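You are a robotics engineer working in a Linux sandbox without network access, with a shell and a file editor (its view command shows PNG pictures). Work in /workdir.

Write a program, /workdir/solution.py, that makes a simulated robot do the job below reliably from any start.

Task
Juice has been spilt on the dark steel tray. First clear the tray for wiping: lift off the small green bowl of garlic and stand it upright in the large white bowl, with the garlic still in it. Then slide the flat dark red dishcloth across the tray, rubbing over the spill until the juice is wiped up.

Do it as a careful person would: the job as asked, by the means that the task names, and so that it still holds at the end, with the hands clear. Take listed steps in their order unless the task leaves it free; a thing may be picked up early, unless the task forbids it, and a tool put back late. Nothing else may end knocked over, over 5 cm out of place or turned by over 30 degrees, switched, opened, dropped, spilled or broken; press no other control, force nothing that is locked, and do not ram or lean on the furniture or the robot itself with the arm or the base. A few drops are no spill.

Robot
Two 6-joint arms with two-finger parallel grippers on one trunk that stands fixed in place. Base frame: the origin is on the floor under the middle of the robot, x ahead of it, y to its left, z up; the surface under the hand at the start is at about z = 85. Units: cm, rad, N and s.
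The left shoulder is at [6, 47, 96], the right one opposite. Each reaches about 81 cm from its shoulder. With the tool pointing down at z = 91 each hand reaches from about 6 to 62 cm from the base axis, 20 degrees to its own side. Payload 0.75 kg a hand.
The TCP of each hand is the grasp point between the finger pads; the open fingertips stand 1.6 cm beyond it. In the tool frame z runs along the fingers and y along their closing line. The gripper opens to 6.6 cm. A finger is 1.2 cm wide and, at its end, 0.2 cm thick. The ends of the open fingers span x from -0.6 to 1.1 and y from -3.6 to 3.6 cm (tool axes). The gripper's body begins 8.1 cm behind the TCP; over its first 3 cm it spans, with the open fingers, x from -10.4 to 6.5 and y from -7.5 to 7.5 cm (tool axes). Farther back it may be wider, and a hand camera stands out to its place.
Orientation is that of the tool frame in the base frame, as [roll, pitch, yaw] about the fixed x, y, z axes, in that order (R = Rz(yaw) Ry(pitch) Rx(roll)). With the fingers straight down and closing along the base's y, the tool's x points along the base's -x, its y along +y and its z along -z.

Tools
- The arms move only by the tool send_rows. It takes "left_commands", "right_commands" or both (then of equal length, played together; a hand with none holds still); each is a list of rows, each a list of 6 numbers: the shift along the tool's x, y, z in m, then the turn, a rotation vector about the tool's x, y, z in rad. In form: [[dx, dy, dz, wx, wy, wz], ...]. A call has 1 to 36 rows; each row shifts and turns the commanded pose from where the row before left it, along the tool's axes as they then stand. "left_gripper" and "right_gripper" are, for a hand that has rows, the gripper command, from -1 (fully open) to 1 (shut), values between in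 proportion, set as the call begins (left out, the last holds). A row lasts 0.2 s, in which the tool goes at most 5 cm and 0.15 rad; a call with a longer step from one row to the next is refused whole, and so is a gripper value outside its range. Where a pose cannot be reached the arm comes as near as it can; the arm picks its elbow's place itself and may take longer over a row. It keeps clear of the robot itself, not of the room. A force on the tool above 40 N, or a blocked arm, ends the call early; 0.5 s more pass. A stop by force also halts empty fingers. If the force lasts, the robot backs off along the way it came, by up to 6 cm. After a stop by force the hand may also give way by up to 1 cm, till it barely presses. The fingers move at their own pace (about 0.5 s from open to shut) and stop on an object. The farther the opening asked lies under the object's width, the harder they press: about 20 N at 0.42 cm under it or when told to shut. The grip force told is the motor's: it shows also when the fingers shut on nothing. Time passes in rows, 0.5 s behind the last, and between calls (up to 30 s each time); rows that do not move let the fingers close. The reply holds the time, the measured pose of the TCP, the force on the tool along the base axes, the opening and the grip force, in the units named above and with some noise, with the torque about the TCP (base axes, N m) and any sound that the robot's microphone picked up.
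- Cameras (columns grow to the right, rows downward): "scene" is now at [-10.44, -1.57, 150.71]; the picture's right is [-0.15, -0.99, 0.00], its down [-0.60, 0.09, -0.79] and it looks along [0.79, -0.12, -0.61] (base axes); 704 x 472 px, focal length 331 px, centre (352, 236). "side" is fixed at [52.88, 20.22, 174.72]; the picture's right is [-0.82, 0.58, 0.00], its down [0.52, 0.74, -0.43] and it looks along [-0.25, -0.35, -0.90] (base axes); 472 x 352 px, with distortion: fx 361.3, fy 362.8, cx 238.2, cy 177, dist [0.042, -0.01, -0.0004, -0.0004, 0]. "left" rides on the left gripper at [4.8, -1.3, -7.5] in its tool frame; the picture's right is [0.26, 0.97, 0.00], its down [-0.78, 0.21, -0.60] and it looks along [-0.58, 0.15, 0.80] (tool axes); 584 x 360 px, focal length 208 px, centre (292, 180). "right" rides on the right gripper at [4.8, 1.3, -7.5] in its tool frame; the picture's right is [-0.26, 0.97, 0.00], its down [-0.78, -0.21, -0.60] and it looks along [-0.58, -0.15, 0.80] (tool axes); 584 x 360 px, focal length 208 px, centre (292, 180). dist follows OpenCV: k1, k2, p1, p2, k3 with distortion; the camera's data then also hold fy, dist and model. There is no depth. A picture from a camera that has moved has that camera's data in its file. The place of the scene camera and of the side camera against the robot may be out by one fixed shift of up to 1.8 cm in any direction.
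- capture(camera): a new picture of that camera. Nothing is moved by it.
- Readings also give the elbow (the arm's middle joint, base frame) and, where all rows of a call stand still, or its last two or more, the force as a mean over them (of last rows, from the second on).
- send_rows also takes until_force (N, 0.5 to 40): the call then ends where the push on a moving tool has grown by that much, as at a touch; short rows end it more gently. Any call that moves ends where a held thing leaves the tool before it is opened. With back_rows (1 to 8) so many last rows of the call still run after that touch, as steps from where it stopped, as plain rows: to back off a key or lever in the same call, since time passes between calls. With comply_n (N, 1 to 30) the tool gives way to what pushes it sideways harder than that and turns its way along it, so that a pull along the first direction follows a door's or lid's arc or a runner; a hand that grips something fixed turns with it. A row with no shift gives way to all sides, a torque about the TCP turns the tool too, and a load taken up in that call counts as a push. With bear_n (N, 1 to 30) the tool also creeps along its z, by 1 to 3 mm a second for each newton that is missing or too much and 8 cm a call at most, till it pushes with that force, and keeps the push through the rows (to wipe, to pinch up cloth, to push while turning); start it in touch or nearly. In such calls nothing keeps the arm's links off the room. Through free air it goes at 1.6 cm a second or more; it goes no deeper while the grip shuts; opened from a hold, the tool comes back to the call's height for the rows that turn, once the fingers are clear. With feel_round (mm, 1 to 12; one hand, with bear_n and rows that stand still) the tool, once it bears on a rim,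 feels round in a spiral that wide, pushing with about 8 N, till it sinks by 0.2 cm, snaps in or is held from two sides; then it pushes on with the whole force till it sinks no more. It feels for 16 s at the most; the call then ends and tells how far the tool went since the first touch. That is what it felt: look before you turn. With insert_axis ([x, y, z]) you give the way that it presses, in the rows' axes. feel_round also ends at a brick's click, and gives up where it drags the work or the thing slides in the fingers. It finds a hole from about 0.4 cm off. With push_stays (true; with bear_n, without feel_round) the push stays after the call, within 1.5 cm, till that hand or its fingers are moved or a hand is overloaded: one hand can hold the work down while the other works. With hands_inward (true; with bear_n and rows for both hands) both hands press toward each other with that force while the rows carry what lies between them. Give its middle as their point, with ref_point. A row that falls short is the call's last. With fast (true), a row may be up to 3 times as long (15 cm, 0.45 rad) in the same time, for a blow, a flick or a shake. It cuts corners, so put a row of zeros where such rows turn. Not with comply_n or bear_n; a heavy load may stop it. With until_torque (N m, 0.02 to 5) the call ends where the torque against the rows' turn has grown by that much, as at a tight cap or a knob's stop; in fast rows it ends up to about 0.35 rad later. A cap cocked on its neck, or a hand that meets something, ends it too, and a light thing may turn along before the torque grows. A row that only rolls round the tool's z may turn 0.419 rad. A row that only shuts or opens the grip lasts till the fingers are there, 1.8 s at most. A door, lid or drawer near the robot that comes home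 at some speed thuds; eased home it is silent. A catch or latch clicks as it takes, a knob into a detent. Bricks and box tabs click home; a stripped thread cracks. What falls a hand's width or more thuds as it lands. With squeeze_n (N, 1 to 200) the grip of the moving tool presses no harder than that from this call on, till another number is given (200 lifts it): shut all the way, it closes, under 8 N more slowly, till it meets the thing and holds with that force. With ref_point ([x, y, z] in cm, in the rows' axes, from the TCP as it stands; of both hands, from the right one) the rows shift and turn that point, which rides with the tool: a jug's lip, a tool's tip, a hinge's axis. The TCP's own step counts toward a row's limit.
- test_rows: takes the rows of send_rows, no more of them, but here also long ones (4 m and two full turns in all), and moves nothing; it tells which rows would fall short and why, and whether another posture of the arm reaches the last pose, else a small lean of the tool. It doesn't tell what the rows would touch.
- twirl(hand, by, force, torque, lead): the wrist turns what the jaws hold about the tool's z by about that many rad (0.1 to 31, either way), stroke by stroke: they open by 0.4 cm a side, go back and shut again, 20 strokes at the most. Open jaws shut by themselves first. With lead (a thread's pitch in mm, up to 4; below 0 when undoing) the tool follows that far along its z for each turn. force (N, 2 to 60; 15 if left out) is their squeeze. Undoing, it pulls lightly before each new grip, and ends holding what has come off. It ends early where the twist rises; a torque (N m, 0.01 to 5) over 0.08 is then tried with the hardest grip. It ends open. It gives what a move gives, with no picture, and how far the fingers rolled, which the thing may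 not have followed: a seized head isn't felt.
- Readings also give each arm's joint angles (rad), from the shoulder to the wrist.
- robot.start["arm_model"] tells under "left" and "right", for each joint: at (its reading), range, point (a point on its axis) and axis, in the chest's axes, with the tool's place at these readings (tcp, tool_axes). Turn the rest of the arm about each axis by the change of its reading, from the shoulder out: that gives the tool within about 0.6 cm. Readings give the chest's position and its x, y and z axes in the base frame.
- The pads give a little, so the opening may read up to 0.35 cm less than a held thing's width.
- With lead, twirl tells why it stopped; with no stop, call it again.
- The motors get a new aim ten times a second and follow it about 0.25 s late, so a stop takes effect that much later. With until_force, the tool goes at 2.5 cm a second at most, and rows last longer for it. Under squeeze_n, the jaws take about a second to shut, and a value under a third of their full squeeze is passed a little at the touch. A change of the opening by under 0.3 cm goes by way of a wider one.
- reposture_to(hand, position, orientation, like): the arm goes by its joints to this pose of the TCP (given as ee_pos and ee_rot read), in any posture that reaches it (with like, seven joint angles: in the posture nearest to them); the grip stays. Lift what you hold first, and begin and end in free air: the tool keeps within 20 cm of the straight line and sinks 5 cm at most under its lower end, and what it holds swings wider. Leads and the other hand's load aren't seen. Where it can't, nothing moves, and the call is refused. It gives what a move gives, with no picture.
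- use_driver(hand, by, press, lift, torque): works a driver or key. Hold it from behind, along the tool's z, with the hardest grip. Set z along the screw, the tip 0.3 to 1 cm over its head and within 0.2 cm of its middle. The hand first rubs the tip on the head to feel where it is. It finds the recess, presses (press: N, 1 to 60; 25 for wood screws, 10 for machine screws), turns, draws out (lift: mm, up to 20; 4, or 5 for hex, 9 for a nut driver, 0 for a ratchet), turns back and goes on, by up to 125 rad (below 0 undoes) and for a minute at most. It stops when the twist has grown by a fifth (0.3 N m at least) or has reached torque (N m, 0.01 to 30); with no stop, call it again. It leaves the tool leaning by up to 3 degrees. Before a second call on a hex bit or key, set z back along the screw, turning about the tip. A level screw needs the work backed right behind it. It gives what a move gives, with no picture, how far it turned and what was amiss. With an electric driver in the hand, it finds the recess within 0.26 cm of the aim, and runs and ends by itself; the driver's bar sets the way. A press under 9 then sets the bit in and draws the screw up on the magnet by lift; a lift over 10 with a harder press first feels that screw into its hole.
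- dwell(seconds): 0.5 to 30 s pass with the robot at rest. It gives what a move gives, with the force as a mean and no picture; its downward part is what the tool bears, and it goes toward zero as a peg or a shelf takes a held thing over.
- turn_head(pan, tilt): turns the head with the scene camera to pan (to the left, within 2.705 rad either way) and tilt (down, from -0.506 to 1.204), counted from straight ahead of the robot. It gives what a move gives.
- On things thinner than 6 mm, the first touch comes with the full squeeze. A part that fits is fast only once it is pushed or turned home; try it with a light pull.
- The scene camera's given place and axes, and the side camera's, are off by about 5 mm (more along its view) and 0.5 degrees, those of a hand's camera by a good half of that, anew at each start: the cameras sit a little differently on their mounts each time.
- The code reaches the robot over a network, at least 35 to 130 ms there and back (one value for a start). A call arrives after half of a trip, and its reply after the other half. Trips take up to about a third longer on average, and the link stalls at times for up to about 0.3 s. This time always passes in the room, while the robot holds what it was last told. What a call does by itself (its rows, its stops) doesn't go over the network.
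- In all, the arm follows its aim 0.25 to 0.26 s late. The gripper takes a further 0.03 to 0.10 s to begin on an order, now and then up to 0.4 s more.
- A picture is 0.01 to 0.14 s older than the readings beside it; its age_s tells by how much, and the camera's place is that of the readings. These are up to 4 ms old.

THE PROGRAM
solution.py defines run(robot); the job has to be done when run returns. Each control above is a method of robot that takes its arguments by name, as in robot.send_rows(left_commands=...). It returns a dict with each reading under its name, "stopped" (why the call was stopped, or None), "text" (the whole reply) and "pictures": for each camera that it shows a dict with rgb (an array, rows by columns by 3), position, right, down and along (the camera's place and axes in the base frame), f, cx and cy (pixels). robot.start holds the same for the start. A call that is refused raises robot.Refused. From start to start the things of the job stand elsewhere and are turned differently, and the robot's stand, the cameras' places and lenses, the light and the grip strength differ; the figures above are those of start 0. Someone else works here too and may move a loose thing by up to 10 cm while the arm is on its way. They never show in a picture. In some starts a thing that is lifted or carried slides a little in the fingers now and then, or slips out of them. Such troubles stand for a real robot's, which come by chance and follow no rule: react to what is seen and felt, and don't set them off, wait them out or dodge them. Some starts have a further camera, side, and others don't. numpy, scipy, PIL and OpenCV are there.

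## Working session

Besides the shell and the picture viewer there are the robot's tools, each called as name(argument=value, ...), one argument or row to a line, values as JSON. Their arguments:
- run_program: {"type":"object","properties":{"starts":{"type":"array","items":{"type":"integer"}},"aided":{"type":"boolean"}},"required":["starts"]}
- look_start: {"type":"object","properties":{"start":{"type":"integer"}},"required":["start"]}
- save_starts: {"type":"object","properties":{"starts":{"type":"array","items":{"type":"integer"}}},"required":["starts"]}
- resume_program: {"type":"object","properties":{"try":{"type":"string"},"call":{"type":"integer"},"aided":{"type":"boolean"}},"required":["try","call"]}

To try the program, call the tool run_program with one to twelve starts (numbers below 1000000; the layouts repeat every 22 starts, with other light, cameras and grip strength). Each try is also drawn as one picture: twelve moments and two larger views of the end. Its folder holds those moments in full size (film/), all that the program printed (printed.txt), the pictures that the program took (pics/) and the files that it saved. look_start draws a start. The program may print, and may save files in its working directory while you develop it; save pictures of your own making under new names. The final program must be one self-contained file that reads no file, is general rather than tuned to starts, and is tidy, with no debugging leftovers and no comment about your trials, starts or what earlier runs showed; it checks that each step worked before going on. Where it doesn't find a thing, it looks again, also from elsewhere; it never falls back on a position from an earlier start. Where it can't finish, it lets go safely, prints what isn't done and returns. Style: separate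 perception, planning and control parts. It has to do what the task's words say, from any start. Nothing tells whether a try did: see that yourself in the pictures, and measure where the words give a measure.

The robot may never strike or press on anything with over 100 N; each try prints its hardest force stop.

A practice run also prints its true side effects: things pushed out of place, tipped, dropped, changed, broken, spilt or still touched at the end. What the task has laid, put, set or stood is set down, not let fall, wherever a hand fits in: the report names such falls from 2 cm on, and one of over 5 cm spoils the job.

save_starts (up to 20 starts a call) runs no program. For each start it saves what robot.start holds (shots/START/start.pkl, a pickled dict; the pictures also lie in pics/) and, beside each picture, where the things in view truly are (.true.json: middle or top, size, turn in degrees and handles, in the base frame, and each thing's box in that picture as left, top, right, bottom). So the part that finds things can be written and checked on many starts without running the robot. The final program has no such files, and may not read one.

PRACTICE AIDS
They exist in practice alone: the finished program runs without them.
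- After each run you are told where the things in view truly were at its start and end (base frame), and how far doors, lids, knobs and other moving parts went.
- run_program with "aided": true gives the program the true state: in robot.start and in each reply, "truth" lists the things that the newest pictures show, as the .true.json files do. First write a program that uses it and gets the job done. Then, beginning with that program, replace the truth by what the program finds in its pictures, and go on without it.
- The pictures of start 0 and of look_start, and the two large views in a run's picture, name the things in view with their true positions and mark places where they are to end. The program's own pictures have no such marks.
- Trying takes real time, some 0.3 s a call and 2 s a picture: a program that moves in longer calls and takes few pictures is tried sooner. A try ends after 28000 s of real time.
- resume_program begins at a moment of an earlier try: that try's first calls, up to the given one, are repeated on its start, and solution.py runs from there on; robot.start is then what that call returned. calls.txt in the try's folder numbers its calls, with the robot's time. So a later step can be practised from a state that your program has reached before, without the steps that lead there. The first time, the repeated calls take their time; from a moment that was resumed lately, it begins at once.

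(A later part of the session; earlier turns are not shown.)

```bash
cd /workdir && cat dev/b_planning.py && cat dev/c_control.py
```

```text
# --------------------------------------------------------------------------
# Planning
# --------------------------------------------------------------------------

WALL_SLOPE = np.radians(19.0)       # the green bowl's wall, from the vertical
BITE = 1.0                          # how far past the rim the TCP goes
FINGERTIP = 1.6                     # how far the fingertips stand beyond the TCP
LEAST_ELBOW_BEND = 0.7              # a straighter arm reads its own friction as a large force
MOST_LEAN = np.radians(54.0)
PARK_Z = COUNTER_Z + 28.0


@dataclass
class Pose:
    position: np.ndarray
    axes: np.ndarray

    def shifted(self, shift):
        return Pose(self.position + shift, self.axes)

    def backed(self, distance):
        return self.shifted(-distance * self.axes[:, 2])

    def to_tool(self, rim):
        return Rim((rim.centre - self.position) @ self.axes, rim.normal @ self.axes, rim.support)

    def to_base(self, rim):
        return Rim(self.position + self.axes @ rim.centre, self.axes @ rim.normal, rim.support)


class Reach:
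    """What one arm's links allow. The tool leans away from the shoulder to reach farther."""

    def __init__(self, start, side):
        model = start["arm_model"][side]
        shoulder, elbow, wrist = (np.array(model["point"][joint]) for joint in (1, 3, 5))
        self.shoulder = shoulder + start["chest position"]
        self.hand = np.linalg.norm(np.array(model["tcp"]) - wrist)
        stretched = np.linalg.norm(elbow - shoulder) + np.linalg.norm(wrist - elbow)
        self.span = stretched * np.cos(LEAST_ELBOW_BEND / 2)

    def outward(self, point):
        return unit(at_height(point[:2] - self.shoulder[:2], 0.0))

    def distance(self, point):
        return float(np.linalg.norm(point[:2] - self.shoulder[:2]))

    def farthest(self, z, lean):
        rise = z + self.hand * np.cos(lean) - self.shoulder[2]
        return np.sqrt(self.span ** 2 - rise ** 2) + self.hand * np.sin(lean)

    def lean_for(self, point, least):
        """The smallest lean from the given one on that reaches the point, or None."""
        for lean in np.arange(least, MOST_LEAN, 0.01):
            if self.farthest(point[2], lean) >= self.distance(point):
                return lean
        return None


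def leaning_axes(outward, lean, closing):
    """Tool axes that lean outward, with the fingers closing 'along' that way or 'across' it."""
    z = np.sin(lean) * outward - np.cos(lean) * UP
    y = np.cos(lean) * outward + np.sin(lean) * UP if closing == "along" else np.cross(UP, outward)
    return np.column_stack([np.cross(y, z), y, z])


def park_pose(reach):
    """Drawn in near the shoulder, out of the head camera's view of the work."""
    inward = -np.sign(reach.shoulder[1])
    return Pose(at_height(reach.shoulder + (15.0, 7.0 * inward, 0.0), PARK_Z), np.diag([-1.0, 1.0, -1.0]))


def pinch_pose(reach, rim):
    """One finger inside the bowl and one outside, on the side nearest the shoulder; None if too far."""
    outward = reach.outward(rim.centre)
    toward_centre = unit(outward - (outward @ rim.normal) * rim.normal)
    down_the_wall = np.sin(WALL_SLOPE) * toward_centre - np.cos(WALL_SLOPE) * rim.normal
    position = rim.centre - (GREEN_RADIUS + 0.15) * toward_centre + BITE * down_the_wall
    wall_lean = np.arctan2(down_the_wall @ outward, -down_the_wall[2])
    lean = reach.lean_for(position, max(wall_lean, 0.0))
    return None if lean is None else Pose(position, leaning_axes(outward, lean, "along"))


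def pinched_rim():
    """Where the rim lies in the tool frame once the fingers have drawn the wall into line."""
    sine, cosine = np.sin(WALL_SLOPE), np.cos(WALL_SLOPE)
    centre = (GREEN_RADIUS + 0.15) * np.array([0.0, cosine, sine]) - (0.0, 0.0, BITE)
    return Rim(centre, np.array([0.0, sine, -cosine]))


def holding_pose(reach, held, place, foot_z):
    """The pose that holds the bowl over a place with its foot at foot_z, as level as it can be."""
    outward = reach.outward(place)
    level_lean = np.clip(np.arctan2(held.normal[1], -held.normal[2]), 0.1, WALL_SLOPE + 0.05)
    sideways = np.clip(np.arcsin(held.normal[0]), -0.25, 0.25)
    for lean in np.arange(level_lean, MOST_LEAN, 0.01):
        axes = leaning_axes(outward, lean, "along")
        axes = Rotation.from_rotvec(sideways * outward).as_matrix() @ axes
        foot = axes @ (held.centre - GREEN_HEIGHT * held.normal)
        pose = Pose(at_height(place, foot_z) - foot, axes)
        if reach.distance(pose.position) <= reach.farthest(pose.position[2], lean):
            break
    return pose


def level_carry_place(reach, place, foot_z):
    """The place, drawn toward the shoulder as far as is needed to hold the bowl level there."""
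    limit = reach.farthest(foot_z + GREEN_HEIGHT, WALL_SLOPE) + GREEN_RADIUS - 1.0
    return at_height(place, foot_z) - max(0.0, reach.distance(place) - limit) * reach.outward(place)


def cloth_room(tray, cloth):
    """Where the cloth's middle may go without the cloth riding up the tray's edge."""
    turn = np.abs(turn_2d(cloth.yaw - tray.yaw))
    return Rectangle(tray.centre, tray.half - turn @ np.full(2, CLOTH_SIDE / 2) - 2.0, tray.yaw)


def rubbing_strokes(room, juice, margin):
    """Places for the cloth's middle: lanes to and fro over the juice, first lengthwise, then crosswise."""
    spots = room.to_local(juice)
    low = np.clip(spots.min(axis=0) - margin, -room.half, room.half)
    high = np.clip(spots.max(axis=0) + margin, -room.half, room.half)
    strokes = []
    for across in (0, 1):
        along = 1 - across
        count = int(np.ceil((high[across] - low[across]) / 1.8)) + 1
        ends = [low[along], high[along]]
        lanes = np.linspace(low[across], high[across], count)
        for lane in lanes[::-1] if across else lanes:
            for end in ends:
                strokes.append((lane, end) if across == 0 else (end, lane))
            ends.reverse()
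    return room.to_base(np.array(strokes))


def cloth_rest(room, home, wet):
    """The place nearest the cloth's own where it leaves all that was wet in plain view."""
    steps = [np.linspace(-half, half, 25) for half in room.half]
    places = room.to_base(np.stack(np.meshgrid(*steps), axis=-1).reshape(-1, 2))
    gaps = np.abs(room.to_local(places)[:, None] - room.to_local(wet)).max(axis=2).min(axis=1)
    covered = np.maximum(0.0, CLOTH_SIDE / 2 + 3.0 - gaps)
    return places[np.argmin(np.linalg.norm(places - home, axis=1) + 10.0 * covered)]


def pressing_pose(reach, fingertips, lean):
    """Both fingertips level, with the point between them at the given place."""
    axes = leaning_axes(reach.outward(fingertips), lean, "across")
    return Pose(fingertips - FINGERTIP * axes[:, 2], axes)


def rows_through(poses, pace, turn_pace=0.11):
    """Rows for send_rows that lead in straight lines from the first pose through the others."""
    rows = []
    for first, second in zip(poses, poses[1:]):
        shift = second.position - first.position
        turn = Rotation.from_matrix(first.axes.T @ second.axes).as_rotvec()
        count = int(np.ceil(max(np.linalg.norm(shift) / pace, np.linalg.norm(turn) / turn_pace, 1.0)))
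        for index in range(count):
            axes = first.axes @ Rotation.from_rotvec(turn * index / count).as_matrix()
            rows.append([float(value) for value in (*(shift @ axes / count / 100), *(turn / count))])
    return rows


# --------------------------------------------------------------------------
# Control
# --------------------------------------------------------------------------

FULL_OPENING = 6.6
ROWS_PER_CALL = 36
PRESS_N = 4.0


class Setback(Exception):
    """A step did not work out."""


class Arm:
    """One arm. It remembers its commanded pose (aim), which the soft joints only come near."""

    def __init__(self, robot, side):
        self.robot, self.side = robot, side
        self.reach = Reach(robot.start, side)
        self.reading = robot.start
        self.aim = self.pose

    @property
    def pose(self):
        angles = self.reading[self.side + "_ee_rot"]
        return Pose(np.array(self.reading[self.side + "_ee_pos"], float),
                    Rotation.from_euler("xyz", angles).as_matrix())

    @property
    def opening(self):
        return self.reading[self.side + "_width"]

    @property
    def holds(self):
        return self.opening > 0.12 and self.reading[self.side + "_grip_force"] > 5.0

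    def send(self, rows, opening=None, **options):
        """Play the rows; returns why they were stopped, or None."""
        if opening is not None:
            options[self.side + "_gripper"] = 1.0 - 2.0 * opening / FULL_OPENING
        for first in range(0, len(rows), ROWS_PER_CALL):
            options[self.side + "_commands"] = rows[first:first + ROWS_PER_CALL]
            self.reading = self.robot.send_rows(**options)
            if self.reading["stopped"]:
                self.aim = self.pose
                return self.reading["stopped"]
        return None

    def move(self, *poses, pace=2.5, **options):
        rows = rows_through([self.aim, *poses], pace)
        self.aim = poses[-1]
        stopped = self.send(rows, **options)
        if stopped:
            raise Setback(f"the {self.side} arm's move ended early: {stopped}")

    def steer_to(self, pose, **options):
        """Go on to the pose, allowing for how far the arm now lags its aim."""
        self.move(pose.shifted(self.aim.position - self.pose.position), **options)

    def feel_toward(self, pose, force):
        """Go slowly toward the pose until something is touched; returns whether it was."""
        rows = rows_through([self.aim, pose], 0.3)
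        self.aim = pose
        return self.send(rows, until_force=force) is not None

    def set_fingers(self, opening, rows=2):
        self.send([[0.0] * 6] * rows, opening=opening)

    def look(self):
        return View(self.robot.capture(camera=self.side)["pictures"][self.side])

    def park(self):
        """Rise clear of the counter, then draw in."""
        park = park_pose(self.reach)
        here = self.pose.position
        if np.linalg.norm(here - park.position) < 4.0:
            return
        height = max(COUNTER_Z + 21.0, here[2] + 2.5)
        drawn_in = max(0.0, self.reach.distance(here) - self.reach.farthest(height, 0.1))
        above = at_height(here, height) - min(drawn_in, 0.7 * (height - here[2])) * self.reach.outward(here)
        self.move(Pose(above, self.aim.axes), park, pace=3.5)


class Head:
    """The head camera, with the shift that makes it agree with the hand camera."""

    GAZES = ((-0.1, 0.85), (-0.4, 0.8), (0.25, 0.8), (-0.1, 0.6))

    def __init__(self, robot):
        self.robot = robot
        self.shift = np.zeros(3)
        self.gaze = None

    def look(self, gaze=GAZES[0]):
        if gaze != self.gaze:
            self.robot.turn_head(pan=gaze[0], tilt=gaze[1])
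            self.gaze = gaze
        return View(self.robot.capture(camera="scene")["pictures"]["scene"], self.shift)

    def search(self, name, finder, view=None):
        """Find a thing in the given view, or else in new ones from other head positions."""
        found = finder(view) if view is not None else None
        for gaze in self.GAZES:
            if found is None:
                found = finder(self.look(gaze))
        if found is None:
            raise Setback(f"{name} is not to be seen")
        return found


class Job:
    def __init__(self, robot):
        self.robot = robot
        self.left, self.right = Arm(robot, "left"), Arm(robot, "right")
        self.head = Head(robot)

    # The green bowl

    def move_bowl(self):
        arm = self.right
        self.left.park()
        arm.park()
        view = self.head.look()
        green = self.head.search("the green bowl", find_green_bowl, view)
        white = self.head.search("the white bowl", find_white_bowl, view)
        log("scene", green, white)
        pinched = self.pinch_bowl(arm, green)
        shift = at_height(pinched.centre - green.centre, 0.0)
        self.head.shift = self.head.shift + shift
        white.centre = white.centre + shift
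        log("shift", self.head.shift)
        held = self.lift_bowl(arm, pinched)
        held, white = self.carry_over(arm, held, white)
        self.set_bowl_down(arm, held, white.centre, WHITE_FLOOR_Z)
        arm.park()
        view = self.head.look()
        log("end", find_green_bowl(view), find_white_bowl(view))

    def pinch_bowl(self, arm, rim):
        """Close in on the rim by sight and shut the fingers on it; returns where the rim stood."""
        for back in (11.0, 4.0, 0.0):
            pinch = pinch_pose(arm.reach, rim)
            if pinch is None:
                raise Setback("the green bowl is out of reach")
            if back > 10:
                arm.move(pinch.backed(back + 8.0), pinch.backed(back), opening=4.2, pace=3.0)
            else:
                arm.steer_to(pinch.backed(back), pace=1.2)
            seen = fit_green_rim(arm.look(), Rim(rim.centre, UP), 1.5, 0.1)
            log("look", back, seen, "lean", np.degrees(angle_between(pinch.axes[:, 2], -UP)))
            if seen is None:
                raise Setback("the hand camera lost the green bowl")
            rim = Rim(seen.centre, UP)
        log("pinch error", (pinch_pose(arm.reach, rim).position - arm.pose.position) @ arm.pose.axes)
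        arm.set_fingers(1.8)
        arm.set_fingers(0.0, rows=3)
        if not arm.holds:
            raise Setback("the fingers shut beside the rim")
        return rim

    def check_hold(self, arm, held, view=None):
        """See how the bowl now sits in the fingers (tool frame)."""
        seen = arm.holds and fit_green_rim(view or arm.look(), arm.pose.to_base(held), 1.5, 0.25)
        if not seen:
            raise Setback("the green bowl has left the fingers")
        log("held", arm.pose.to_tool(seen), "base", seen, "tilt", np.degrees(seen.tilt))
        return arm.pose.to_tool(seen)

    def lift_bowl(self, arm, rim):
        """Lift the bowl clear of the tray's edge and draw it in until it can be held level."""
        held = pinched_rim()
        foot_z = TRAY_RIM_Z + 2.5
        place = level_carry_place(arm.reach, rim.centre, foot_z)
        arm.move(holding_pose(arm.reach, held, rim.centre + 0.25 * (place - rim.centre), foot_z - 1.5),
                 holding_pose(arm.reach, held, place, foot_z), pace=1.2)
        return self.check_hold(arm, held)

    def carry_over(self, arm, held, white):
        """Bring the bowl over the white one, looking where that stands on the way."""
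        foot_z = WHITE_RIM_Z + 2.2
        here = arm.pose.to_base(held).centre
        way = at_height(here - white.centre, 0.0)
        gap = min(np.linalg.norm(way), WHITE_RADIUS + GREEN_RADIUS + 2.0)
        beside = level_carry_place(arm.reach, white.centre + gap * unit(way), foot_z)
        arm.move(holding_pose(arm.reach, held, beside, foot_z), pace=2.0)
        held = self.check_hold(arm, held)
        log("white from the head", find_white_bowl(self.head.look()))
        arm.steer_to(holding_pose(arm.reach, held, white.centre, foot_z), pace=2.0)
        view = arm.look()
        held = self.check_hold(arm, held, view)
        seen = find_white_bowl(view, area_around(white.centre, 6.0), np.arange(-1.5, 1.6, 0.5), 0.05)
        log("white from the hand", seen, "from the head", find_white_bowl(self.head.look(), least=0.05))
        return held, seen or white

    def set_bowl_down(self, arm, held, place, floor_z):
        """Lower the bowl until it stands, let go and draw the fingers out."""
        arm.move(holding_pose(arm.reach, held, place, floor_z + 5.0), pace=1.2)
        held = self.check_hold(arm, held)
        arm.steer_to(holding_pose(arm.reach, held, place, floor_z + 1.8), pace=0.6)
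        touched = arm.feel_toward(arm.aim.shifted(-3.2 * UP), 3.0)
        log("touched", touched, arm.reading["text"][-200:])
        held = self.check_hold(arm, held)
        arm.set_fingers(1.5, rows=3)
        rim = arm.pose.to_base(held)
        way_out = unit(UP - arm.aim.axes[:, 2])
        arm.move(arm.aim.shifted(11.0 * way_out), pace=1.2)
        seen = fit_green_rim(arm.look(), Rim(rim.centre, UP), 1.5, 0.3)
        log("set down", seen)

    # The juice

    def wipe_tray(self):
        arm = self.left
        view = self.head.look()
        tray = self.head.search("the tray", find_tray, view)
        cloth = self.head.search("the dishcloth", find_cloth, view)
        home = cloth.centre
        juice = wet = find_juice(view, tray)
        for margin in (2.5, 2.5, 2.5):
            log("juice", len(juice) * JUICE_CELL ** 2, tray, cloth)
            room = cloth_room(tray, cloth)
            strokes = rubbing_strokes(room, wet, margin)
            self.slide_cloth(arm, cloth, [*strokes, cloth_rest(room, home, wet)])
            view = self.head.look()
            DEBUG_SIDE(self.robot)
            cloth = self.head.search("the dishcloth", find_cloth, view)
            juice = find_juice(view, tray)
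        log("juice", len(juice) * JUICE_CELL ** 2, tray, cloth)

    def slide_cloth(self, arm, cloth, places):
        """Press two fingertips on the cloth's middle, lead it through the places, and lift off."""
        middle = at_height(cloth.centre, CLOTH_TOP_Z)
        farthest = max([cloth.centre, *places], key=arm.reach.distance)
        lean = arm.reach.lean_for(at_height(farthest, CLOTH_TOP_Z + 8.0), np.radians(15.0))
        if lean is None:
            raise Setback("the dishcloth is out of reach")
        press = pressing_pose(arm.reach, middle, lean)
        arm.move(press.backed(14.0), press.backed(5.0), opening=5.0, pace=3.5)
        arm.steer_to(press.backed(1.5), pace=1.0)
        arm.send([[0.0] * 6] * 10, bear_n=PRESS_N)
        log("pressing", arm.pose.position - press.position, np.degrees(lean))
        start = arm.aim
        arm.move(*(start.shifted(at_height(place - cloth.centre, 0.0)) for place in places),
                 pace=1.5, bear_n=PRESS_N)
        arm.move(arm.aim.backed(9.0), pace=1.5)
        arm.aim = Pose(arm.pose.position + 0.8 * UP, arm.aim.axes)
        arm.park()


def run(robot):
    job = Job(robot)
    job.move_bowl()
    job.wipe_tray()
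```

run_program(
  starts=[4,8],
  aided=true,
)

```text
start 4: the program ran to its end; ended at 182 s after 67 calls; force stops 0; side effects: none; picture: runs/008_start4/film.png
truly, at the start (base frame, cm): green bowl middle [56.5, 5.1, 88.0], turned -90.0 degrees; mince bowl top [47.5, -29.7, 85.7], turned -102.0 degrees; dark red dishcloth middle [41.7, 1.8, 86.0], its own corners [[35.6, 8.2, 85.7], [35.5, -4.2, 85.7], [36.0, -4.5, 86.3], [35.9, 8.0, 86.3]], 52% lying open; crescent key middle [31.8, 72.4, 117.3], slid to -0.0 (shut 0.0, open 0.3); round middle key middle [33.1, 73.1, 117.3], slid to -0.0 (shut 0.0, open 0.3); pulse key middle [34.4, 73.8, 117.3], slid to -0.0 (shut 0.0, open 0.3); teal chopper motor middle [31.2, 72.1, 108.3], turned -152.0 degrees; teal chopper lid middle [33.1, 73.1, 99.2], turned -66.0 degrees; steel chopper bowl middle [33.1, 73.1, 91.6], turned -66.0 degrees; white chopper spindle middle [33.1, 73.1, 93.1], turned -90.0 degrees; large white bowl middle [47.5, -29.7, 89.3], turned -102.0 degrees; cooker less key middle [35.3, 42.8, 91.0], slid to -0.0 (shut 0.0, open 0.2); cooker more key middle [35.3, 39.7, 91.0], slid to -0.0 (shut 0.0, open 0.2); steel stock pot middle [55.5, 47.4, 100.5], turned -90.0 degrees; cooker power key middle [35.3, 36.4, 91.0], slid to -0.0 (shut 0.0, open 0.2); dark steel tray middle [50.5, 13.1, 85.8], turned -90.0 degrees
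truly, at the end (base frame, cm): green bowl middle [50.3, -32.0, 88.3], turned -75.0 degrees; mince bowl top [49.3, -29.9, 85.7], turned -96.0 degrees; dark red dishcloth middle [42.9, 3.0, 85.9], its own corners [[37.1, 9.6, 85.7], [36.5, -2.8, 85.7], [37.0, -3.1, 86.3], [37.4, 9.3, 86.3]], 54% lying open; cooker more key middle [35.3, 39.7, 91.0], slid to -0.0 (shut 0.0, open 0.2); cooker power key middle [35.3, 36.4, 91.0], slid to -0.0 (shut 0.0, open 0.2); cooker less key middle [35.3, 42.8, 91.0], slid to -0.0 (shut 0.0, open 0.2); brown bowl middle [29.5, -50.5, 87.6], turned -90.0 degrees; crescent key middle [31.8, 72.4, 117.3], slid to -0.0 (shut 0.0, open 0.3); round middle key middle [33.1, 73.1, 117.3], slid to -0.0 (shut 0.0, open 0.3); teal chopper motor middle [31.2, 72.1, 108.3], turned -152.0 degrees; pulse key middle [34.4, 73.8, 117.3], slid to -0.0 (shut 0.0, open 0.3); steel stock pot middle [55.5, 47.4, 100.5], turned -90.0 degrees; large white bowl middle [49.3, -29.9, 89.3], turned -96.0 degrees; teal chopper lid middle [33.1, 73.1, 99.2], turned -66.0 degrees; soup spoon middle [36.0, -62.0, 85.9], turned -2.0 degrees; black induction cooker middle [50.7, 47.3, 88.0], turned -90.0 degrees
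truly, parts that move: crescent key slides from 0 (shut) to 3 (open) mm: -0 at the start, -0 to -0 on the way, -0 at the end; round middle key slides from 0 (shut) to 3 (open) mm: -0 at the start, -0 to -0 on the way, -0 at the end; pulse key slides from 0 (shut) to 3 (open) mm: -0 at the start, -0 to -0 on the way, -0 at the end; cooker less key slides from 0 (shut) to 2 (open) mm: -0 at the start, -0 to -0 on the way, -0 at the end; cooker more key slides from 0 (shut) to 2 (open) mm: -0 at the start, -0 to -0 on the way, -0 at the end; cooker power key slides from 0 (shut) to 2 (open) mm: -0 at the start, -0 to -0 on the way, -0 at the end; top right drawer unit drawer slides from 0 (shut) to 495 (open) mm: 0 at the start, 0 to 0 on the way, 0 at the end; top left drawer unit drawer slides from 0 (shut) to 495 (open) mm: 0 at the start, 0 to 0 on the way, 0 at the end
 * juice 0.00 Rectangle(centre=array([50.3, 12.7]), half=array([16.25, 19.25]), yaw=np.float64(0.0)) Rectangle(centre=array([42.35,  2.25]), half=array([6.37, 6.28]), yaw=np.float64(-0.019605259838781

start 8: the program ran to its end; ended at 187 s after 67 calls; force stops 0; side effects: none; picture: runs/008_start8/film.png
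truly, at the start (base frame, cm): green bowl middle [61.5, 5.1, 88.0], turned -90.0 degrees; mince bowl top [47.8, -28.1, 85.7], turned 113.0 degrees; dark red dishcloth middle [46.7, 1.8, 86.0], its own corners [[40.6, 8.3, 85.7], [40.5, -4.2, 85.7], [41.0, -4.5, 86.3], [40.9, 8.0, 86.3]], 52% lying open; cooker power key middle [40.3, 36.4, 91.0], slid to -0.0 (shut 0.0, open 0.2); cooker more key middle [40.3, 39.7, 91.0], slid to -0.0 (shut 0.0, open 0.2); cooker less key middle [40.3, 42.8, 91.0], slid to -0.0 (shut 0.0, open 0.2); dark steel tray middle [55.5, 13.1, 85.8], turned -90.0 degrees; large white bowl middle [47.8, -28.1, 89.3], turned 113.0 degrees; chopper cord middle [62.8, 22.8, 95.5]; steel stock pot middle [60.5, 47.4, 100.5], turned -90.0 degrees; black induction cooker middle [55.7, 47.3, 88.0], turned -90.0 degrees
truly, at the end (base frame, cm): green bowl middle [48.5, -30.2, 88.3], turned -106.0 degrees; mince bowl top [48.0, -28.7, 85.7], turned 107.0 degrees; dark red dishcloth middle [47.9, 3.5, 85.9], its own corners [[41.7, 9.8, 85.7], [41.9, -2.6, 85.7], [42.4, -2.9, 86.3], [42.1, 9.5, 86.3]], 52% lying open; cooker more key middle [40.3, 39.7, 91.0], slid to -0.0 (shut 0.0, open 0.2); cooker power key middle [40.3, 36.4, 91.0], slid to -0.0 (shut 0.0, open 0.2); cooker less key middle [40.3, 42.8, 91.0], slid to -0.0 (shut 0.0, open 0.2); brown bowl middle [34.5, -50.5, 87.6], turned -90.0 degrees; large white bowl middle [48.0, -28.7, 89.3], turned 107.0 degrees; teal chopper lid middle [38.1, 73.1, 99.2], turned -66.0 degrees; soup spoon middle [41.0, -62.0, 85.9], turned -2.0 degrees; steel stock pot middle [60.5, 47.4, 100.5], turned -90.0 degrees; black induction cooker middle [55.7, 47.3, 88.0], turned -90.0 degrees; steel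 chopper bowl middle [38.1, 73.1, 91.6], turned -66.0 degrees
truly, parts that move: cooker power key slides from 0 (shut) to 2 (open) mm: -0 at the start, -0 to -0 on the way, -0 at the end; cooker more key slides from 0 (shut) to 2 (open) mm: -0 at the start, -0 to -0 on the way, -0 at the end; cooker less key slides from 0 (shut) to 2 (open) mm: -0 at the start, -0 to -0 on the way, -0 at the end; top right drawer unit drawer slides from 0 (shut) to 495 (open) mm: 0 at the start, 0 to 0 on the way, 0 at the end; second right drawer unit drawer slides from 0 (shut) to 495 (open) mm: 0 at the start, 0 to 0 on the way, 0 at the end; top left drawer unit drawer slides from 0 (shut) to 495 (open) mm: 0 at the start, 0 to 0 on the way, 0 at the end; left middle cupboard door turns from 0 (shut) to 108 (open) degrees: 0 at the start, 0 to 0 on the way, 0 at the end
 * juice 0.00 Rectangle(centre=array([53.3, 15.4]), half=array([16.25, 19.25]), yaw=np.float64(0.0)) Rectangle(centre=array([45.5,  5. ]), half=array([6.5, 6.2]), yaw=np.float64(0.0))
```

```bash
cd /workdir && cat runs/008_start4/log.txt | cut -c1-230
```

```text
1 l 9 t 2.4 [21.21, 40.24, 112.77] F [7.1, -2.9, 9.1] w 6.59 0.1 q4 1.876 
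2 r 10 t 4.9 [21.2, -39.7, 112.97] F [8.4, 4.5, 6.6] w 6.59 0.0 q4 1.868 
4 capture scene G[56.5, 5.1, 88.0] tilt 0 yaw -90.0 C[41.7, 1.8, 86.0] tilt None yaw None W[47.5, -29.7, 89.3] tilt 0 yaw -102.0
 * scene Rim[57.97  5.49 90.7 ] n[0. 0. 1.] s0.70 Rim[ 49.2 -30.1  93.6] n[0. 0. 1.] s0.48
5 r 18 t 10.6 [49.08, -3.54, 98.47] F [-11.9, -12.5, -1.7] w 4.2 0.2 q4 1.278 
6 capture right T[50.5, 13.1, 85.8] tilt 0 yaw -90.0
 * look 11.00 Rim[56.56  4.91 91.81] n[ 0.02 -0.08  1.  ] s0.78 lean 39.05
7 r 5 t 12.3 [51.38, -0.22, 94.3] F [-16.9, -17.3, -1.8] w 4.2 0.0 q4 1.011 
8 capture right
 * look 4.00 Rim[56.55  4.76 91.54] n[ 0.02 -0.08  1.  ] s0.77 lean 35.04
9 r 4 t 13.9 [52.79, 1.12, 90.5] F [-19.5, -17.7, -1.6] w 4.2 0.0 q4 0.904 
10 capture right
 * look 0.00 Rim[56.67  4.53 91.44] n[ 0.02 -0.08  1.  ] s0.67 lean 34.47
 * pinch error [-0.37 -0.1  -0.07]
11 r 2 t 15.1 [52.91, 1.12, 90.55] F [-18.5, -19.3, -0.8] w 1.81 0.1 q4 0.892 
12 r 3 t 16.5 [52.86, 1.15, 90.3] F [-9.3, -10.2, 0.6] w 0.36 28.2 q4 0.892 
 * shift [-1.3  -0.96  0.  ]
13 r 8 t 18.6 [47.79, -4.1, 90.9] F [21.1, 20.9, -3.0] w 0.34 28.4 q4 0.988 
14 capture right G[51.7, -0.3, 88.4] tilt 1 yaw -91.0
 * held Rim[-0.37  5.29  0.87] n[-0.09  0.26 -0.96] s0.54 base Rim[51.78 -0.56 91.59] n[ 0.05 -0.09  1.  ] s0.54 tilt 5.67
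15 r 8 t 20.9 [45.77, -15.97, 98.83] F [16.9, 14.8, -1.4] w 0.36 28.2 q4 1.339 
16 capture right G[50.4, -13.1, 96.3] tilt 6 yaw -99.0
 * held Rim[-0.38  5.27  0.87] n[-0.09  0.27 -0.96] s0.55 base Rim[ 50.2  -12.98  99.23] n[0.04 0.01 1.  ] s0.55 tilt 2.22
17 capture scene G[50.4, -13.1, 96.2] tilt 6 yaw -99.0
 * white from the head Rim[ 47.9 -30.9  93.6] n[0. 0. 1.] s0.36
18 r 9 t 23.6 [42.74, -32.84, 100.84] F [15.0, 8.0, 0.8] w 0.36 27.7 q4 1.789 
19 capture right G[48.0, -31.3, 98.4] tilt 5 yaw -115.0
 * held Rim[-0.4   5.29  0.9 ] n[-0.09  0.27 -0.96] s0.52 base Rim[ 47.87 -31.26 101.23] n[ 0.04 -0.    1.  ] s0.52 tilt 2.18
20 capture scene
 * white from the hand Rim[ 54.1  -34.16  94.6 ] n[0. 0. 1.] s0.13 from the head Rim[ 48.  -30.7  93.6] n[0. 0. 1.] s0.36
21 r 8 t 26.2 [48.31, -34.92, 95.32] F [-13.4, -2.4, -0.6] w 0.36 27.9 q4 1.756 
22 capture right G[53.7, -33.6, 93.1] tilt 4 yaw -120.0 W[48.3, -30.6, 90.4] tilt 13 yaw -100.0
 * held Rim[-0.41  5.29  0.84] n[-0.08  0.25 -0.96] s0.53 base Rim[ 53.55 -33.86  95.91] n[-0.   -0.01  1.  ] s0.53 tilt 0.49
23 r 6 t 28.1 [49.38, -34.99, 92.94] F [-0.5, 1.7, 8.6] w 0.36 28.7 q4 1.765 
24 r 11 t 29.1 [49.11, -34.94, 92.82] F [-10.4, -2.2, -3.7] w 0.36 27.9 q4 1.766 stopped in row 2 (right hand): the force on the tool changed by as much as was asked; the commanded pose now lies on the row's line, as far along as 
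 * touched True  1.0]]
head pan, tilt: [-0.099, 0.852]
stopped in row 2 (right hand): the force on the tool changed by as much as was asked; the commanded pose now lies on the row's line, as far along as the tool got
25 capture right G[54.4, -33.5, 90.5] tilt 4 yaw -120.0 W[49.7, -31.1, 91.2] tilt 26 yaw -102.0
 * held Rim[-0.36  5.26  0.82] n[-0.08  0.26 -0.96] s0.53 base Rim[ 54.3  -33.83  93.39] n[ 0.01 -0.01  1.  ] s0.53 tilt 0.84
26 r 3 t 30.5 [49.1, -35.0, 93.0] F [-13.0, -3.7, -2.8] w 1.52 1.0 q4 1.758 
27 r 10 t 33.1 [47.97, -35.56, 102.54] F [2.7, 1.1, -8.4] w 1.46 0.0 q4 1.564 
28 capture right G[50.3, -32.0, 88.3] tilt 0 yaw -75.0 W[49.3, -29.9, 89.3] tilt 0 yaw -96.0
 * set down None
29 r 13 t 36.3 [21.45, -39.72, 113.13] F [8.8, 4.2, 6.7] w 1.46 0.1 q4 1.857 
30 capture scene
 * end Rim[ 50.93 -33.26  90.7 ] n[-0.  0.  1.] s0.54 Rim[ 49.2 -31.1  93.6] n[0. 0. 1.] s0.46
31 capture scene
 * juice 40.69 Rectangle(centre=array([50.3, 12.7]), half=array([16.25, 19.25]), yaw=np.float64(0.0)) Rectangle(centre=array([41.5,  1. ]), half=array([6.1, 6.4]), yaw=np.float64(0.0))
32 l 15 t 41.1 [40.46, 2.9, 92.13] F [1.0, -2.8, 5.8] w 5.0 0.1 q4 1.178 
33 l 4 t 42.5 [40.9, 1.84, 88.56] F [-11.7, 15.7, 0.5] w 5.0 0.0 q4 1.15 
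34 l 10 t 45.1 [41.45, 1.1, 87.63] F [-10.2, 13.7, 9.5] w 5.0 0.1 q4 1.133 
 * pressing [ 0.2  -0.23 -0.22] 15.00
35 l 36 t 52.8 [45.74, 19.82, 87.66] F [10.1, -9.7, 12.9] w 4.98 0.0 q4 1.693 
36 l 36 t 60.6 [50.39, 11.89, 87.66] F [16.0, -10.5, 11.1] w 5.0 0.0 q4 1.239 
37 l 36 t 68.3 [48.54, 18.85, 87.67] F [16.2, -6.2, 13.7] w 5.0 0.0 q4 1.55 
38 l 36 t 76.1 [42.93, 12.42, 87.63] F [14.6, -9.3, 12.1] w 5.0 0.1 q4 1.578 
39 l 17 t 80.0 [42.75, 1.95, 87.62] F [-8.9, 16.0, 6.3] w 5.0 0.1 q4 1.133 
40 l 7 t 82.0 [40.59, 3.68, 92.74] F [0.5, -1.1, -8.4] w 5.0 0.0 q4 1.138 
41 l 15 t 85.6 [22.09, 39.26, 115.44] F [7.3, -4.6, 6.6] w 5.0 0.1 q4 1.742 
42 capture scene C[42.4, 2.6, 85.9] tilt None yaw None
43 capture side
 * juice 0.00 Rectangle(centre=array([50.3, 12.7]), half=array([16.25, 19.25]), yaw=np.float64(0.0)) Rectangle(centre=array([41.9,  1.9]), half=array([6.3, 6.3]), yaw=np.float64(0.0))
44 l 15 t 89.3 [41.14, 2.81, 94.86] F [2.1, -2.3, 5.9] w 5.0 0.1 q4 1.077 
45 l 6 t 91.1 [41.11, 2.83, 89.14] F [1.2, -1.9, 5.6] w 5.0 0.1 q4 1.197 
46 l 10 t 93.6 [41.39, 2.48, 87.62] F [-9.2, 10.7, 8.7] w 5.0 0.2 q4 1.199 
 * pressing [-0.25  0.26 -0.23] 15.00
47 l 36 t 101.4 [45.4, 20.37, 87.67] F [10.7, -11.0, 12.9] w 4.98 0.1 q4 1.716 
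48 l 36 t 109.2 [50.12, 12.41, 87.64] F [15.1, -10.8, 11.9] w 5.0 0.1 q4 1.267 
49 l 36 t 116.9 [48.36, 19.46, 87.68] F [16.4, -6.0, 13.4] w 5.0 0.2 q4 1.574 
50 l 36 t 124.7 [42.75, 13.0, 87.65] F [13.9, -7.4, 12.3] w 5.0 0.0 q4 1.602 
51 l 17 t 128.7 [42.59, 2.47, 87.62] F [-9.8, 15.9, 6.3] w 5.0 0.0 q4 1.166 
52 l 6 t 130.5 [40.55, 4.17, 92.87] F [1.6, -1.9, -7.1] w 5.0 0.1 q4 1.161 
53 l 15 t 134.1 [21.53, 39.14, 115.07] F [7.0, -4.2, 7.3] w 5.0 0.2 q4 1.768 
54 capture scene C[42.9, 2.8, 85.9] tilt None yaw None
55 capture side
 * juice 0.00 Rectangle(centre=array([50.3, 12.7]), half=array([16.25, 19.25]), yaw=np.float64(0.0)) Rectangle(centre=array([42.3,  2.1]), half=array([6.3, 6.3]), yaw=np.float64(0.0))
56 l 15 t 137.8 [41.21, 3.1, 94.71] F [1.5, -2.2, 6.1] w 5.0 0.0 q4 1.094 
57 l 6 t 139.6 [41.68, 2.87, 89.31] F [0.7, -2.5, 6.0] w 5.0 0.0 q4 1.176 
58 l 10 t 142.1 [42.02, 2.57, 87.65] F [-10.5, 10.4, 8.0] w 5.0 0.1 q4 1.178 
 * pressing [-0.02  0.15 -0.2 ] 15.00
59 l 36 t 149.9 [45.76, 21.66, 87.7] F [10.4, -11.5, 12.8] w 4.98 0.0 q4 1.737 
60 l 36 t 157.7 [49.39, 13.07, 87.64] F [14.8, -12.6, 13.1] w 5.0 0.0 q4 1.333 
61 l 36 t 165.4 [47.23, 19.34, 87.68] F [14.3, -6.7, 12.5] w 5.0 0.3 q4 1.621 
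62 l 36 t 173.2 [42.98, 12.54, 87.66] F [4.0, 2.0, 9.7] w 5.0 0.0 q4 1.581 
63 l 16 t 176.9 [42.83, 2.43, 87.66] F [-9.8, 16.6, 5.8] w 5.0 0.0 q4 1.155 
64 l 6 t 178.7 [40.88, 4.02, 92.73] F [5.5, -6.5, -5.7] w 5.0 0.1 q4 1.15 
65 l 15 t 182.2 [21.35, 38.93, 115.24] F [6.4, -5.2, 7.1] w 5.0 0.1 q4 1.761 
66 capture scene C[42.9, 3.0, 85.9] tilt None yaw None
67 capture side
 * juice 0.00 Rectangle(centre=array([50.3, 12.7]), half=array([16.25, 19.25]), yaw=np.float64(0.0)) Rectangle(centre=array([42.35,  2.25]), half=array([6.37, 6.28]), yaw=np.float64(-0.019605259838781825))
```

View /workdir/runs/008_start4/film.png

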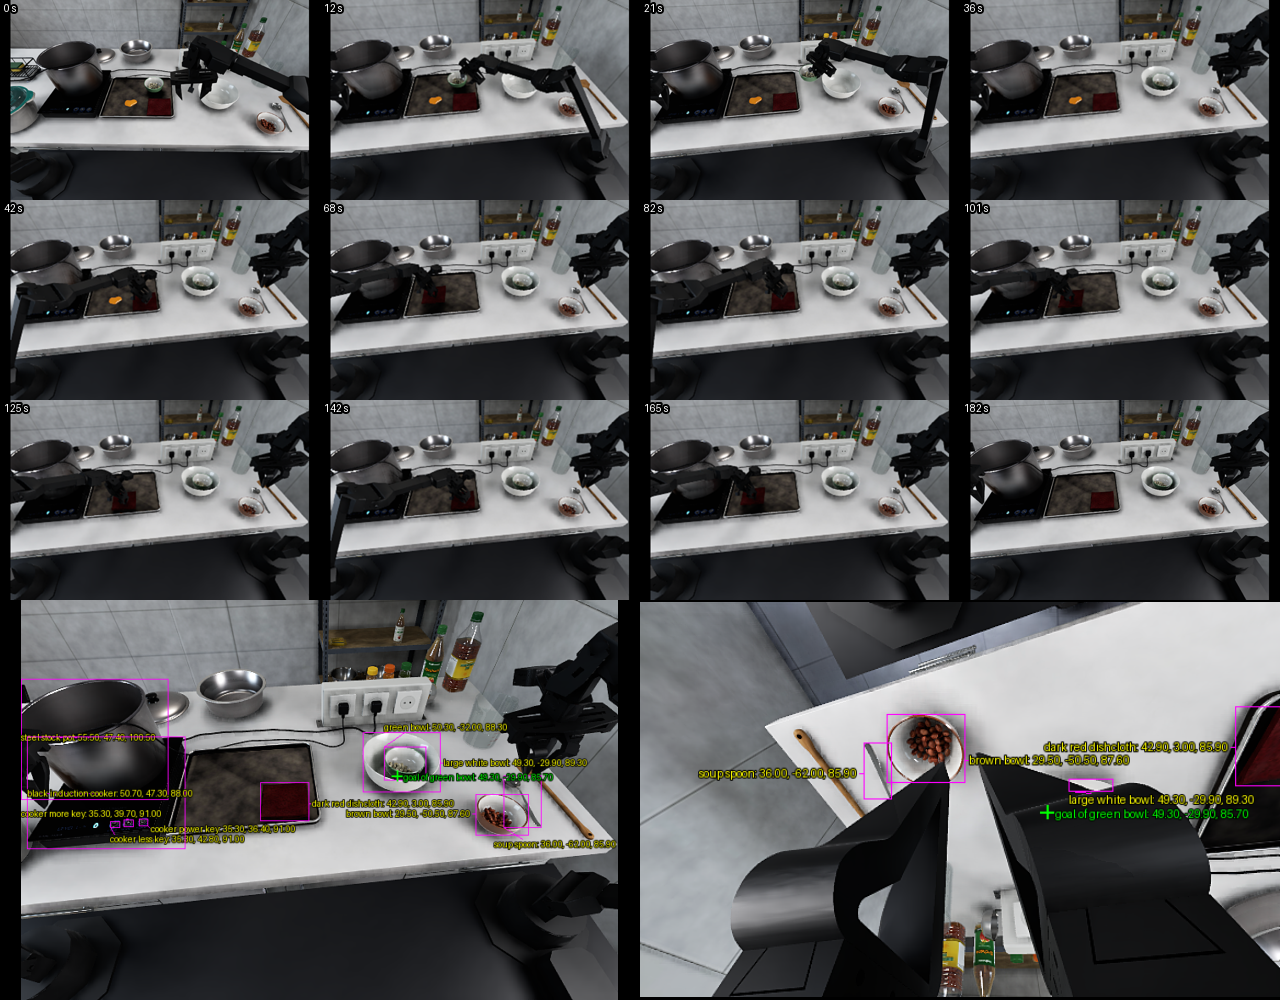

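```bash
cd /workdir && cat runs/009_start8/log.txt 2>/dev/null | cut -c1-200 | head -60 || true; ls runs; cat runs/008_start8/log.txt | cut -c1-200 | head -62; ls runs/008_start4/pics; cat dev/pics.py dev/u.py
```

```text
003_start4
004_start4
005_start1
005_start4
005_start9
006_start6
007_start6
008_start4
008_start8
1 l 9 t 2.6 [21.19, 39.73, 112.98] F [7.4, -5.4, 7.1] w 6.6 0.1 q4 1.869 
2 r 10 t 5.2 [21.19, -39.93, 112.97] F [8.5, 5.1, 7.9] w 6.6 0.0 q4 1.871 
4 capture scene G[61.5, 5.1, 88.0] tilt 0 yaw -90.0 C[46.7, 1.8, 86.0] tilt None yaw None W[47.8, -28.1, 89.3] tilt 0 yaw 113.0
 * scene Rim[63.05  5.   90.7 ] n[-0. -0.  1.] s0.66 Rim[ 48.5 -29.1  93.6] n[0. 0. 1.] s0.43
5 r 18 t 11.2 [52.49, -4.66, 96.81] F [-14.6, -11.3, 0.4] w 4.2 0.0 q4 1.424 
6 capture right T[55.5, 13.1, 85.8] tilt 0 yaw -90.0
 * look 11.00 Rim[59.67  6.27 90.17] n[-0.04  0.08  1.  ] s0.63 lean 50.52
7 r 7 t 13.4 [54.25, 0.62, 92.21] F [-17.6, -18.5, 0.0] w 4.2 0.2 q4 1.084 
8 capture right
 * look 4.00 Rim[60.13  6.5  90.3 ] n[-0.06  0.08  1.  ] s0.70 lean 44.78
9 r 4 t 15.0 [56.25, 2.99, 89.27] F [-20.7, -19.1, 0.0] w 4.2 0.2 q4 0.895 
10 capture right
 * look 0.00 Rim[60.09  6.68 90.31] n[-0.06  0.08  1.  ] s0.60 lean 46.50
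 * pinch error [-0.08  0.11 -0.03]
11 r 2 t 16.4 [56.35, 2.99, 89.28] F [-20.0, -21.7, 0.7] w 1.8 0.8 q4 0.89 
12 r 3 t 17.9 [56.27, 3.02, 88.96] F [-11.3, -12.4, 0.9] w 0.29 32.8 q4 0.89 
 * shift [-2.97  1.69  0.  ]
13 r 11 t 20.7 [48.36, -4.73, 90.86] F [17.2, 19.0, -4.3] w 0.27 32.9 q4 0.99 
14 capture right G[52.2, -1.0, 89.1] tilt 5 yaw -77.0 C[45.5, 1.3, 86.1] tilt None yaw None
 * held Rim[0.9  5.36 0.93] n[ 0.18  0.28 -0.95] s0.35 base Rim[51.56 -0.28 91.52] n[-0.13  0.12  0.99] s0.35 tilt 9.83
15 r 6 t 22.8 [45.97, -13.99, 98.37] F [18.1, 14.7, -0.6] w 0.27 33.3 q4 1.3 
16 capture right G[49.9, -10.1, 96.8] tilt 6 yaw -81.0 C[46.1, 1.5, 86.0] tilt None yaw None
 * held Rim[0.91 5.35 1.05] n[ 0.18  0.27 -0.95] s0.38 base Rim[49.59 -9.85 98.87] n[0.01 0.01 1.  ] s0.38 tilt 1.04
17 capture scene G[49.8, -10.1, 96.8] tilt 6 yaw -81.0
 * white from the head Rim[ 45.2 -27.6  93.6] n[0. 0. 1.] s0.30
18 r 9 t 25.7 [40.97, -30.61, 101.57] F [16.0, 6.2, 0.0] w 0.29 33.4 q4 1.815 
19 capture right G[45.8, -27.6, 99.9] tilt 6 yaw -96.0
 * held Rim[0.95 5.37 0.98] n[ 0.18  0.27 -0.94] s0.36 base Rim[ 45.47 -27.44 102.15] n[0.03 0.   1.  ] s0.36 tilt 1.56
20 capture scene
 * white from the hand Rim[ 47.23 -29.11  92.6 ] n[0. 0. 1.] s0.10 from the head Rim[ 45.6 -27.3  93.6] n[0. 0. 1.] s0.31
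21 r 7 t 28.4 [42.48, -31.94, 95.66] F [2.0, 1.5, 6.1] w 0.29 33.4 q4 1.948 
22 capture right G[47.8, -29.5, 94.1] tilt 6 yaw -100.0
 * held Rim[0.93 5.34 0.6 ] n[ 0.15  0.32 -0.93] s0.33 base Rim[ 47.03 -29.13  96.76] n[ 0.06 -0.02  1.  ] s0.33 tilt 3.34
23 r 7 t 30.6 [42.98, -31.92, 91.76] F [3.0, 0.8, 9.4] w 0.29 32.9 q4 2.056 
24 r 11 t 31.8 [42.78, -31.94, 91.4] F [-2.9, -1.1, -5.0] w 0.29 32.2 q4 2.059 stopped in row 3 (right hand): the force on the tool changed by as much as was asked; the commanded pose now lies on the 
 * touched True , 1.0]]
head pan, tilt: [-0.101, 0.85]
stopped in row 3 (right hand): the force on the tool changed by as much as was asked; the commanded pose now lies on the row's line, as far along as the tool got
25 capture right G[48.3, -30.0, 90.0] tilt 6 yaw -101.0 W[47.7, -28.3, 89.5] tilt 2 yaw 112.0
 * held Rim[0.94 5.34 0.69] n[ 0.15  0.31 -0.94] s0.34 base Rim[ 47.33 -29.18  92.65] n[-0.01 -0.02  1.  ] s0.34 tilt 1.27
26 r 3 t 33.4 [42.69, -31.91, 91.51] F [-2.7, 0.2, -4.0] w 1.45 0.0 q4 2.054 
27 r 10 t 36.1 [41.26, -33.4, 101.28] F [-0.5, 1.7, -9.6] w 1.5 0.1 q4 1.89 
28 capture right G[48.5, -30.2, 88.3] tilt 0 yaw -106.0 W[48.0, -28.7, 89.3] tilt 0 yaw 107.0
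 * set down Rim[ 48.1  -30.69  90.71] n[0.   0.09 1.  ] s0.77
29 r 14 t 39.7 [21.26, -40.04, 113.31] F [9.5, 1.3, 8.6] w 1.5 0.0 q4 1.855 
30 capture scene
 * end Rim[ 46.65 -29.41  90.7 ] n[-0.  0.  1.] s0.44 Rim[ 45.5 -27.9  93.6] n[0. 0. 1.] s0.39
31 capture scene
 * juice 42.56 Rectangle(centre=array([53.3, 15.4]), half=array([16.25, 19.25]), yaw=np.float64(0.0)) Rectangle(centre=array([43.99,  2.79]), half=array([6.05, 6.6 ]), yaw=np.float64(-0.07130760292547
32 l 15 t 44.7 [43.2, 4.03, 93.19] F [3.5, -3.5, 5.6] w 5.0 0.0 q4 1.124 
33 l 4 t 46.2 [43.5, 3.4, 89.3] F [3.4, -3.5, 5.5] w 5.0 0.1 q4 1.152 
34 l 10 t 48.8 [43.84, 2.93, 87.91] F [-11.8, 14.4, 9.2] w 5.0 0.1 q4 1.147 
 * pressing [ 0.12 -0.18  0.06] 15.00
35 l 36 t 56.7 [48.84, 20.69, 87.73] F [12.5, -11.2, 13.2] w 4.96 0.0 q4 1.606 
36 l 36 t 64.5 [53.9, 13.93, 87.8] F [-14.3, 12.6, 6.4] w 5.02 0.5 q4 1.136 
37 l 36 t 72.3 [51.71, 20.72, 87.73] F [17.1, -7.0, 12.3] w 5.02 0.7 q4 1.477 
38 l 36 t 80.2 [46.42, 13.35, 87.8] F [14.9, -7.4, 12.8] w 5.02 0.2 q4 1.499 
39 l 6 t 82.0 [45.91, 5.19, 87.9] F [-11.5, 15.6, 5.4] w 5.02 0.8 q4 1.175 
40 l 7 t 84.1 [43.82, 6.8, 93.51] F [2.4, -3.2, -6.7] w 5.0 0.1 q4 1.169 
41 l 15 t 87.7 [21.3, 39.65, 114.22] F [7.1, -4.1, 7.5] w 5.0 0.0 q4 1.817 
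42 capture scene C[47.7, 3.9, 85.9] tilt None yaw None
43 capture side
000_left.json
000_left.png
000_right.json
000_right.png
000_scene.json
000_scene.png
000_side.json
000_side.png
005_scene.json
005_scene.png
007_right.json
007_right.png
010_right.json
010_right.png
012_right.json
012_right.png
017_right.json
017_right.png
019_right.json
019_right.png
020_scene.json
020_scene.png
022_right.json
022_right.png
023_scene.json
023_scene.png
025_right.json
025_right.png
029_right.json
029_right.png
032_right.json
032_right.png
035_scene.json
035_scene.png
036_scene.json
036_scene.png
053_scene.json
053_scene.png
054_side.json
054_side.png
071_scene.json
071_scene.png
072_side.json
072_side.png
087_scene.json
087_scene.png
088_side.json
088_side.png
import sys;sys.path.insert(0,'/workdir/dev')
from u import *
d=sys.argv[1];cam=sys.argv[2];cols=int(sys.argv[3]);sel=sys.argv[4:]
ims=[]
for f in sorted(glob.glob(f'{d}/pics/*_{cam}.png')):
    n=os.path.basename(f)[:3]
    if sel and str(int(n)) not in sel: continue
    if not sel and n=='000': continue
    im=cv2.imread(f)[...,::-1].copy();cv2.putText(im,n,(5,20),0,0.7,(255,255,0),2);ims.append(im)
grid(ims,cols,'/workdir/viz/a.png');print(len(ims))
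import json,cv2,numpy as np,pickle,glob,os
def load(path):
    d=json.load(open(path.replace('.png','.json')))
    p={k:(np.array(v) if isinstance(v,list) else v) for k,v in d.items()}
    p['rgb']=cv2.imread(path)[...,::-1].copy()
    return p
def proj(p,X):
    d=np.asarray(X,float)-p['position']
    z=d@p['along']; x=d@p['right']/z; y=d@p['down']/z
    if 'dist' in p:
        k1,k2,p1,p2,k3=p['dist']; r2=x*x+y*y; k=1+k1*r2+k2*r2*r2+k3*r2**3
        x,y=x*k+2*p1*x*y+p2*(r2+2*x*x),y*k+p1*(r2+2*y*y)+2*p2*x*y
    return np.stack([p['cx']+p['f']*x,p['cy']+p.get('fy',p['f'])*y],-1)
def circ(c,r,n=48):
    a=np.linspace(0,2*np.pi,n,endpoint=False)
    return np.array(c)+r*np.stack([np.cos(a),np.sin(a),0*a],-1)
def dots(im,P,col=(255,0,255),s=1,r=1):
    for u,v in P:
        if np.isfinite(u) and abs(u)<5000 and abs(v)<5000: cv2.circle(im,(int(round((u+.5)*s-.5)),int(round((v+.5)*s-.5))),r,col,-1)
def grid(ims,cols,out):
    h=max(i.shape[0] for i in ims);w=max(i.shape[1] for i in ims)
    ims=[np.pad(i,((0,h-i.shape[0]),(0,w-i.shape[1]),(0,0))) for i in ims]
    while len(ims)%cols: ims.append(ims[0]*0)
    cv2.imwrite(out,np.vstack([np.hstack(ims[i:i+cols]) for i in range(0,len(ims),cols)])[...,::-1])
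def ortho(p,z,x0,x1,y0,y1,res=0.1):
    xs=np.arange(x1,x0,-res);ys=np.arange(y1,y0,-res)
    X,Y=np.meshgrid(xs,ys,indexing='ij')
    uv=proj(p,np.stack([X,Y,0*X+z],-1)).astype(np.float32)
    return cv2.remap(p['rgb'],uv[...,0],uv[...,1],cv2.INTER_LINEAR)
def gam(im,g=0.7): return (255*(im/255.)**g).astype(np.uint8)
def start(s):
    d=pickle.load(open(f'/workdir/shots/{s}/start.pkl','rb'));T={}
    for f in glob.glob(f'/workdir/shots/{s}/pics/*.true.json'):
        for t in json.load(open(f))['things']: T[t['name']]=t
    return d,T
STARTS=[s for s in sorted(int(x) for x in os.listdir('/workdir/shots')) if os.path.exists(f'/workdir/shots/{s}/start.pkl')]
```

```bash
cd /workdir && python3 dev/pics.py runs/008_start4 right 2 12 19 22 25 29 32 && cp viz/a.png viz/b.png && python3 dev/pics.py runs/008_start8 right 2 12 17 22 25 29 32
```

```text
6
6
```

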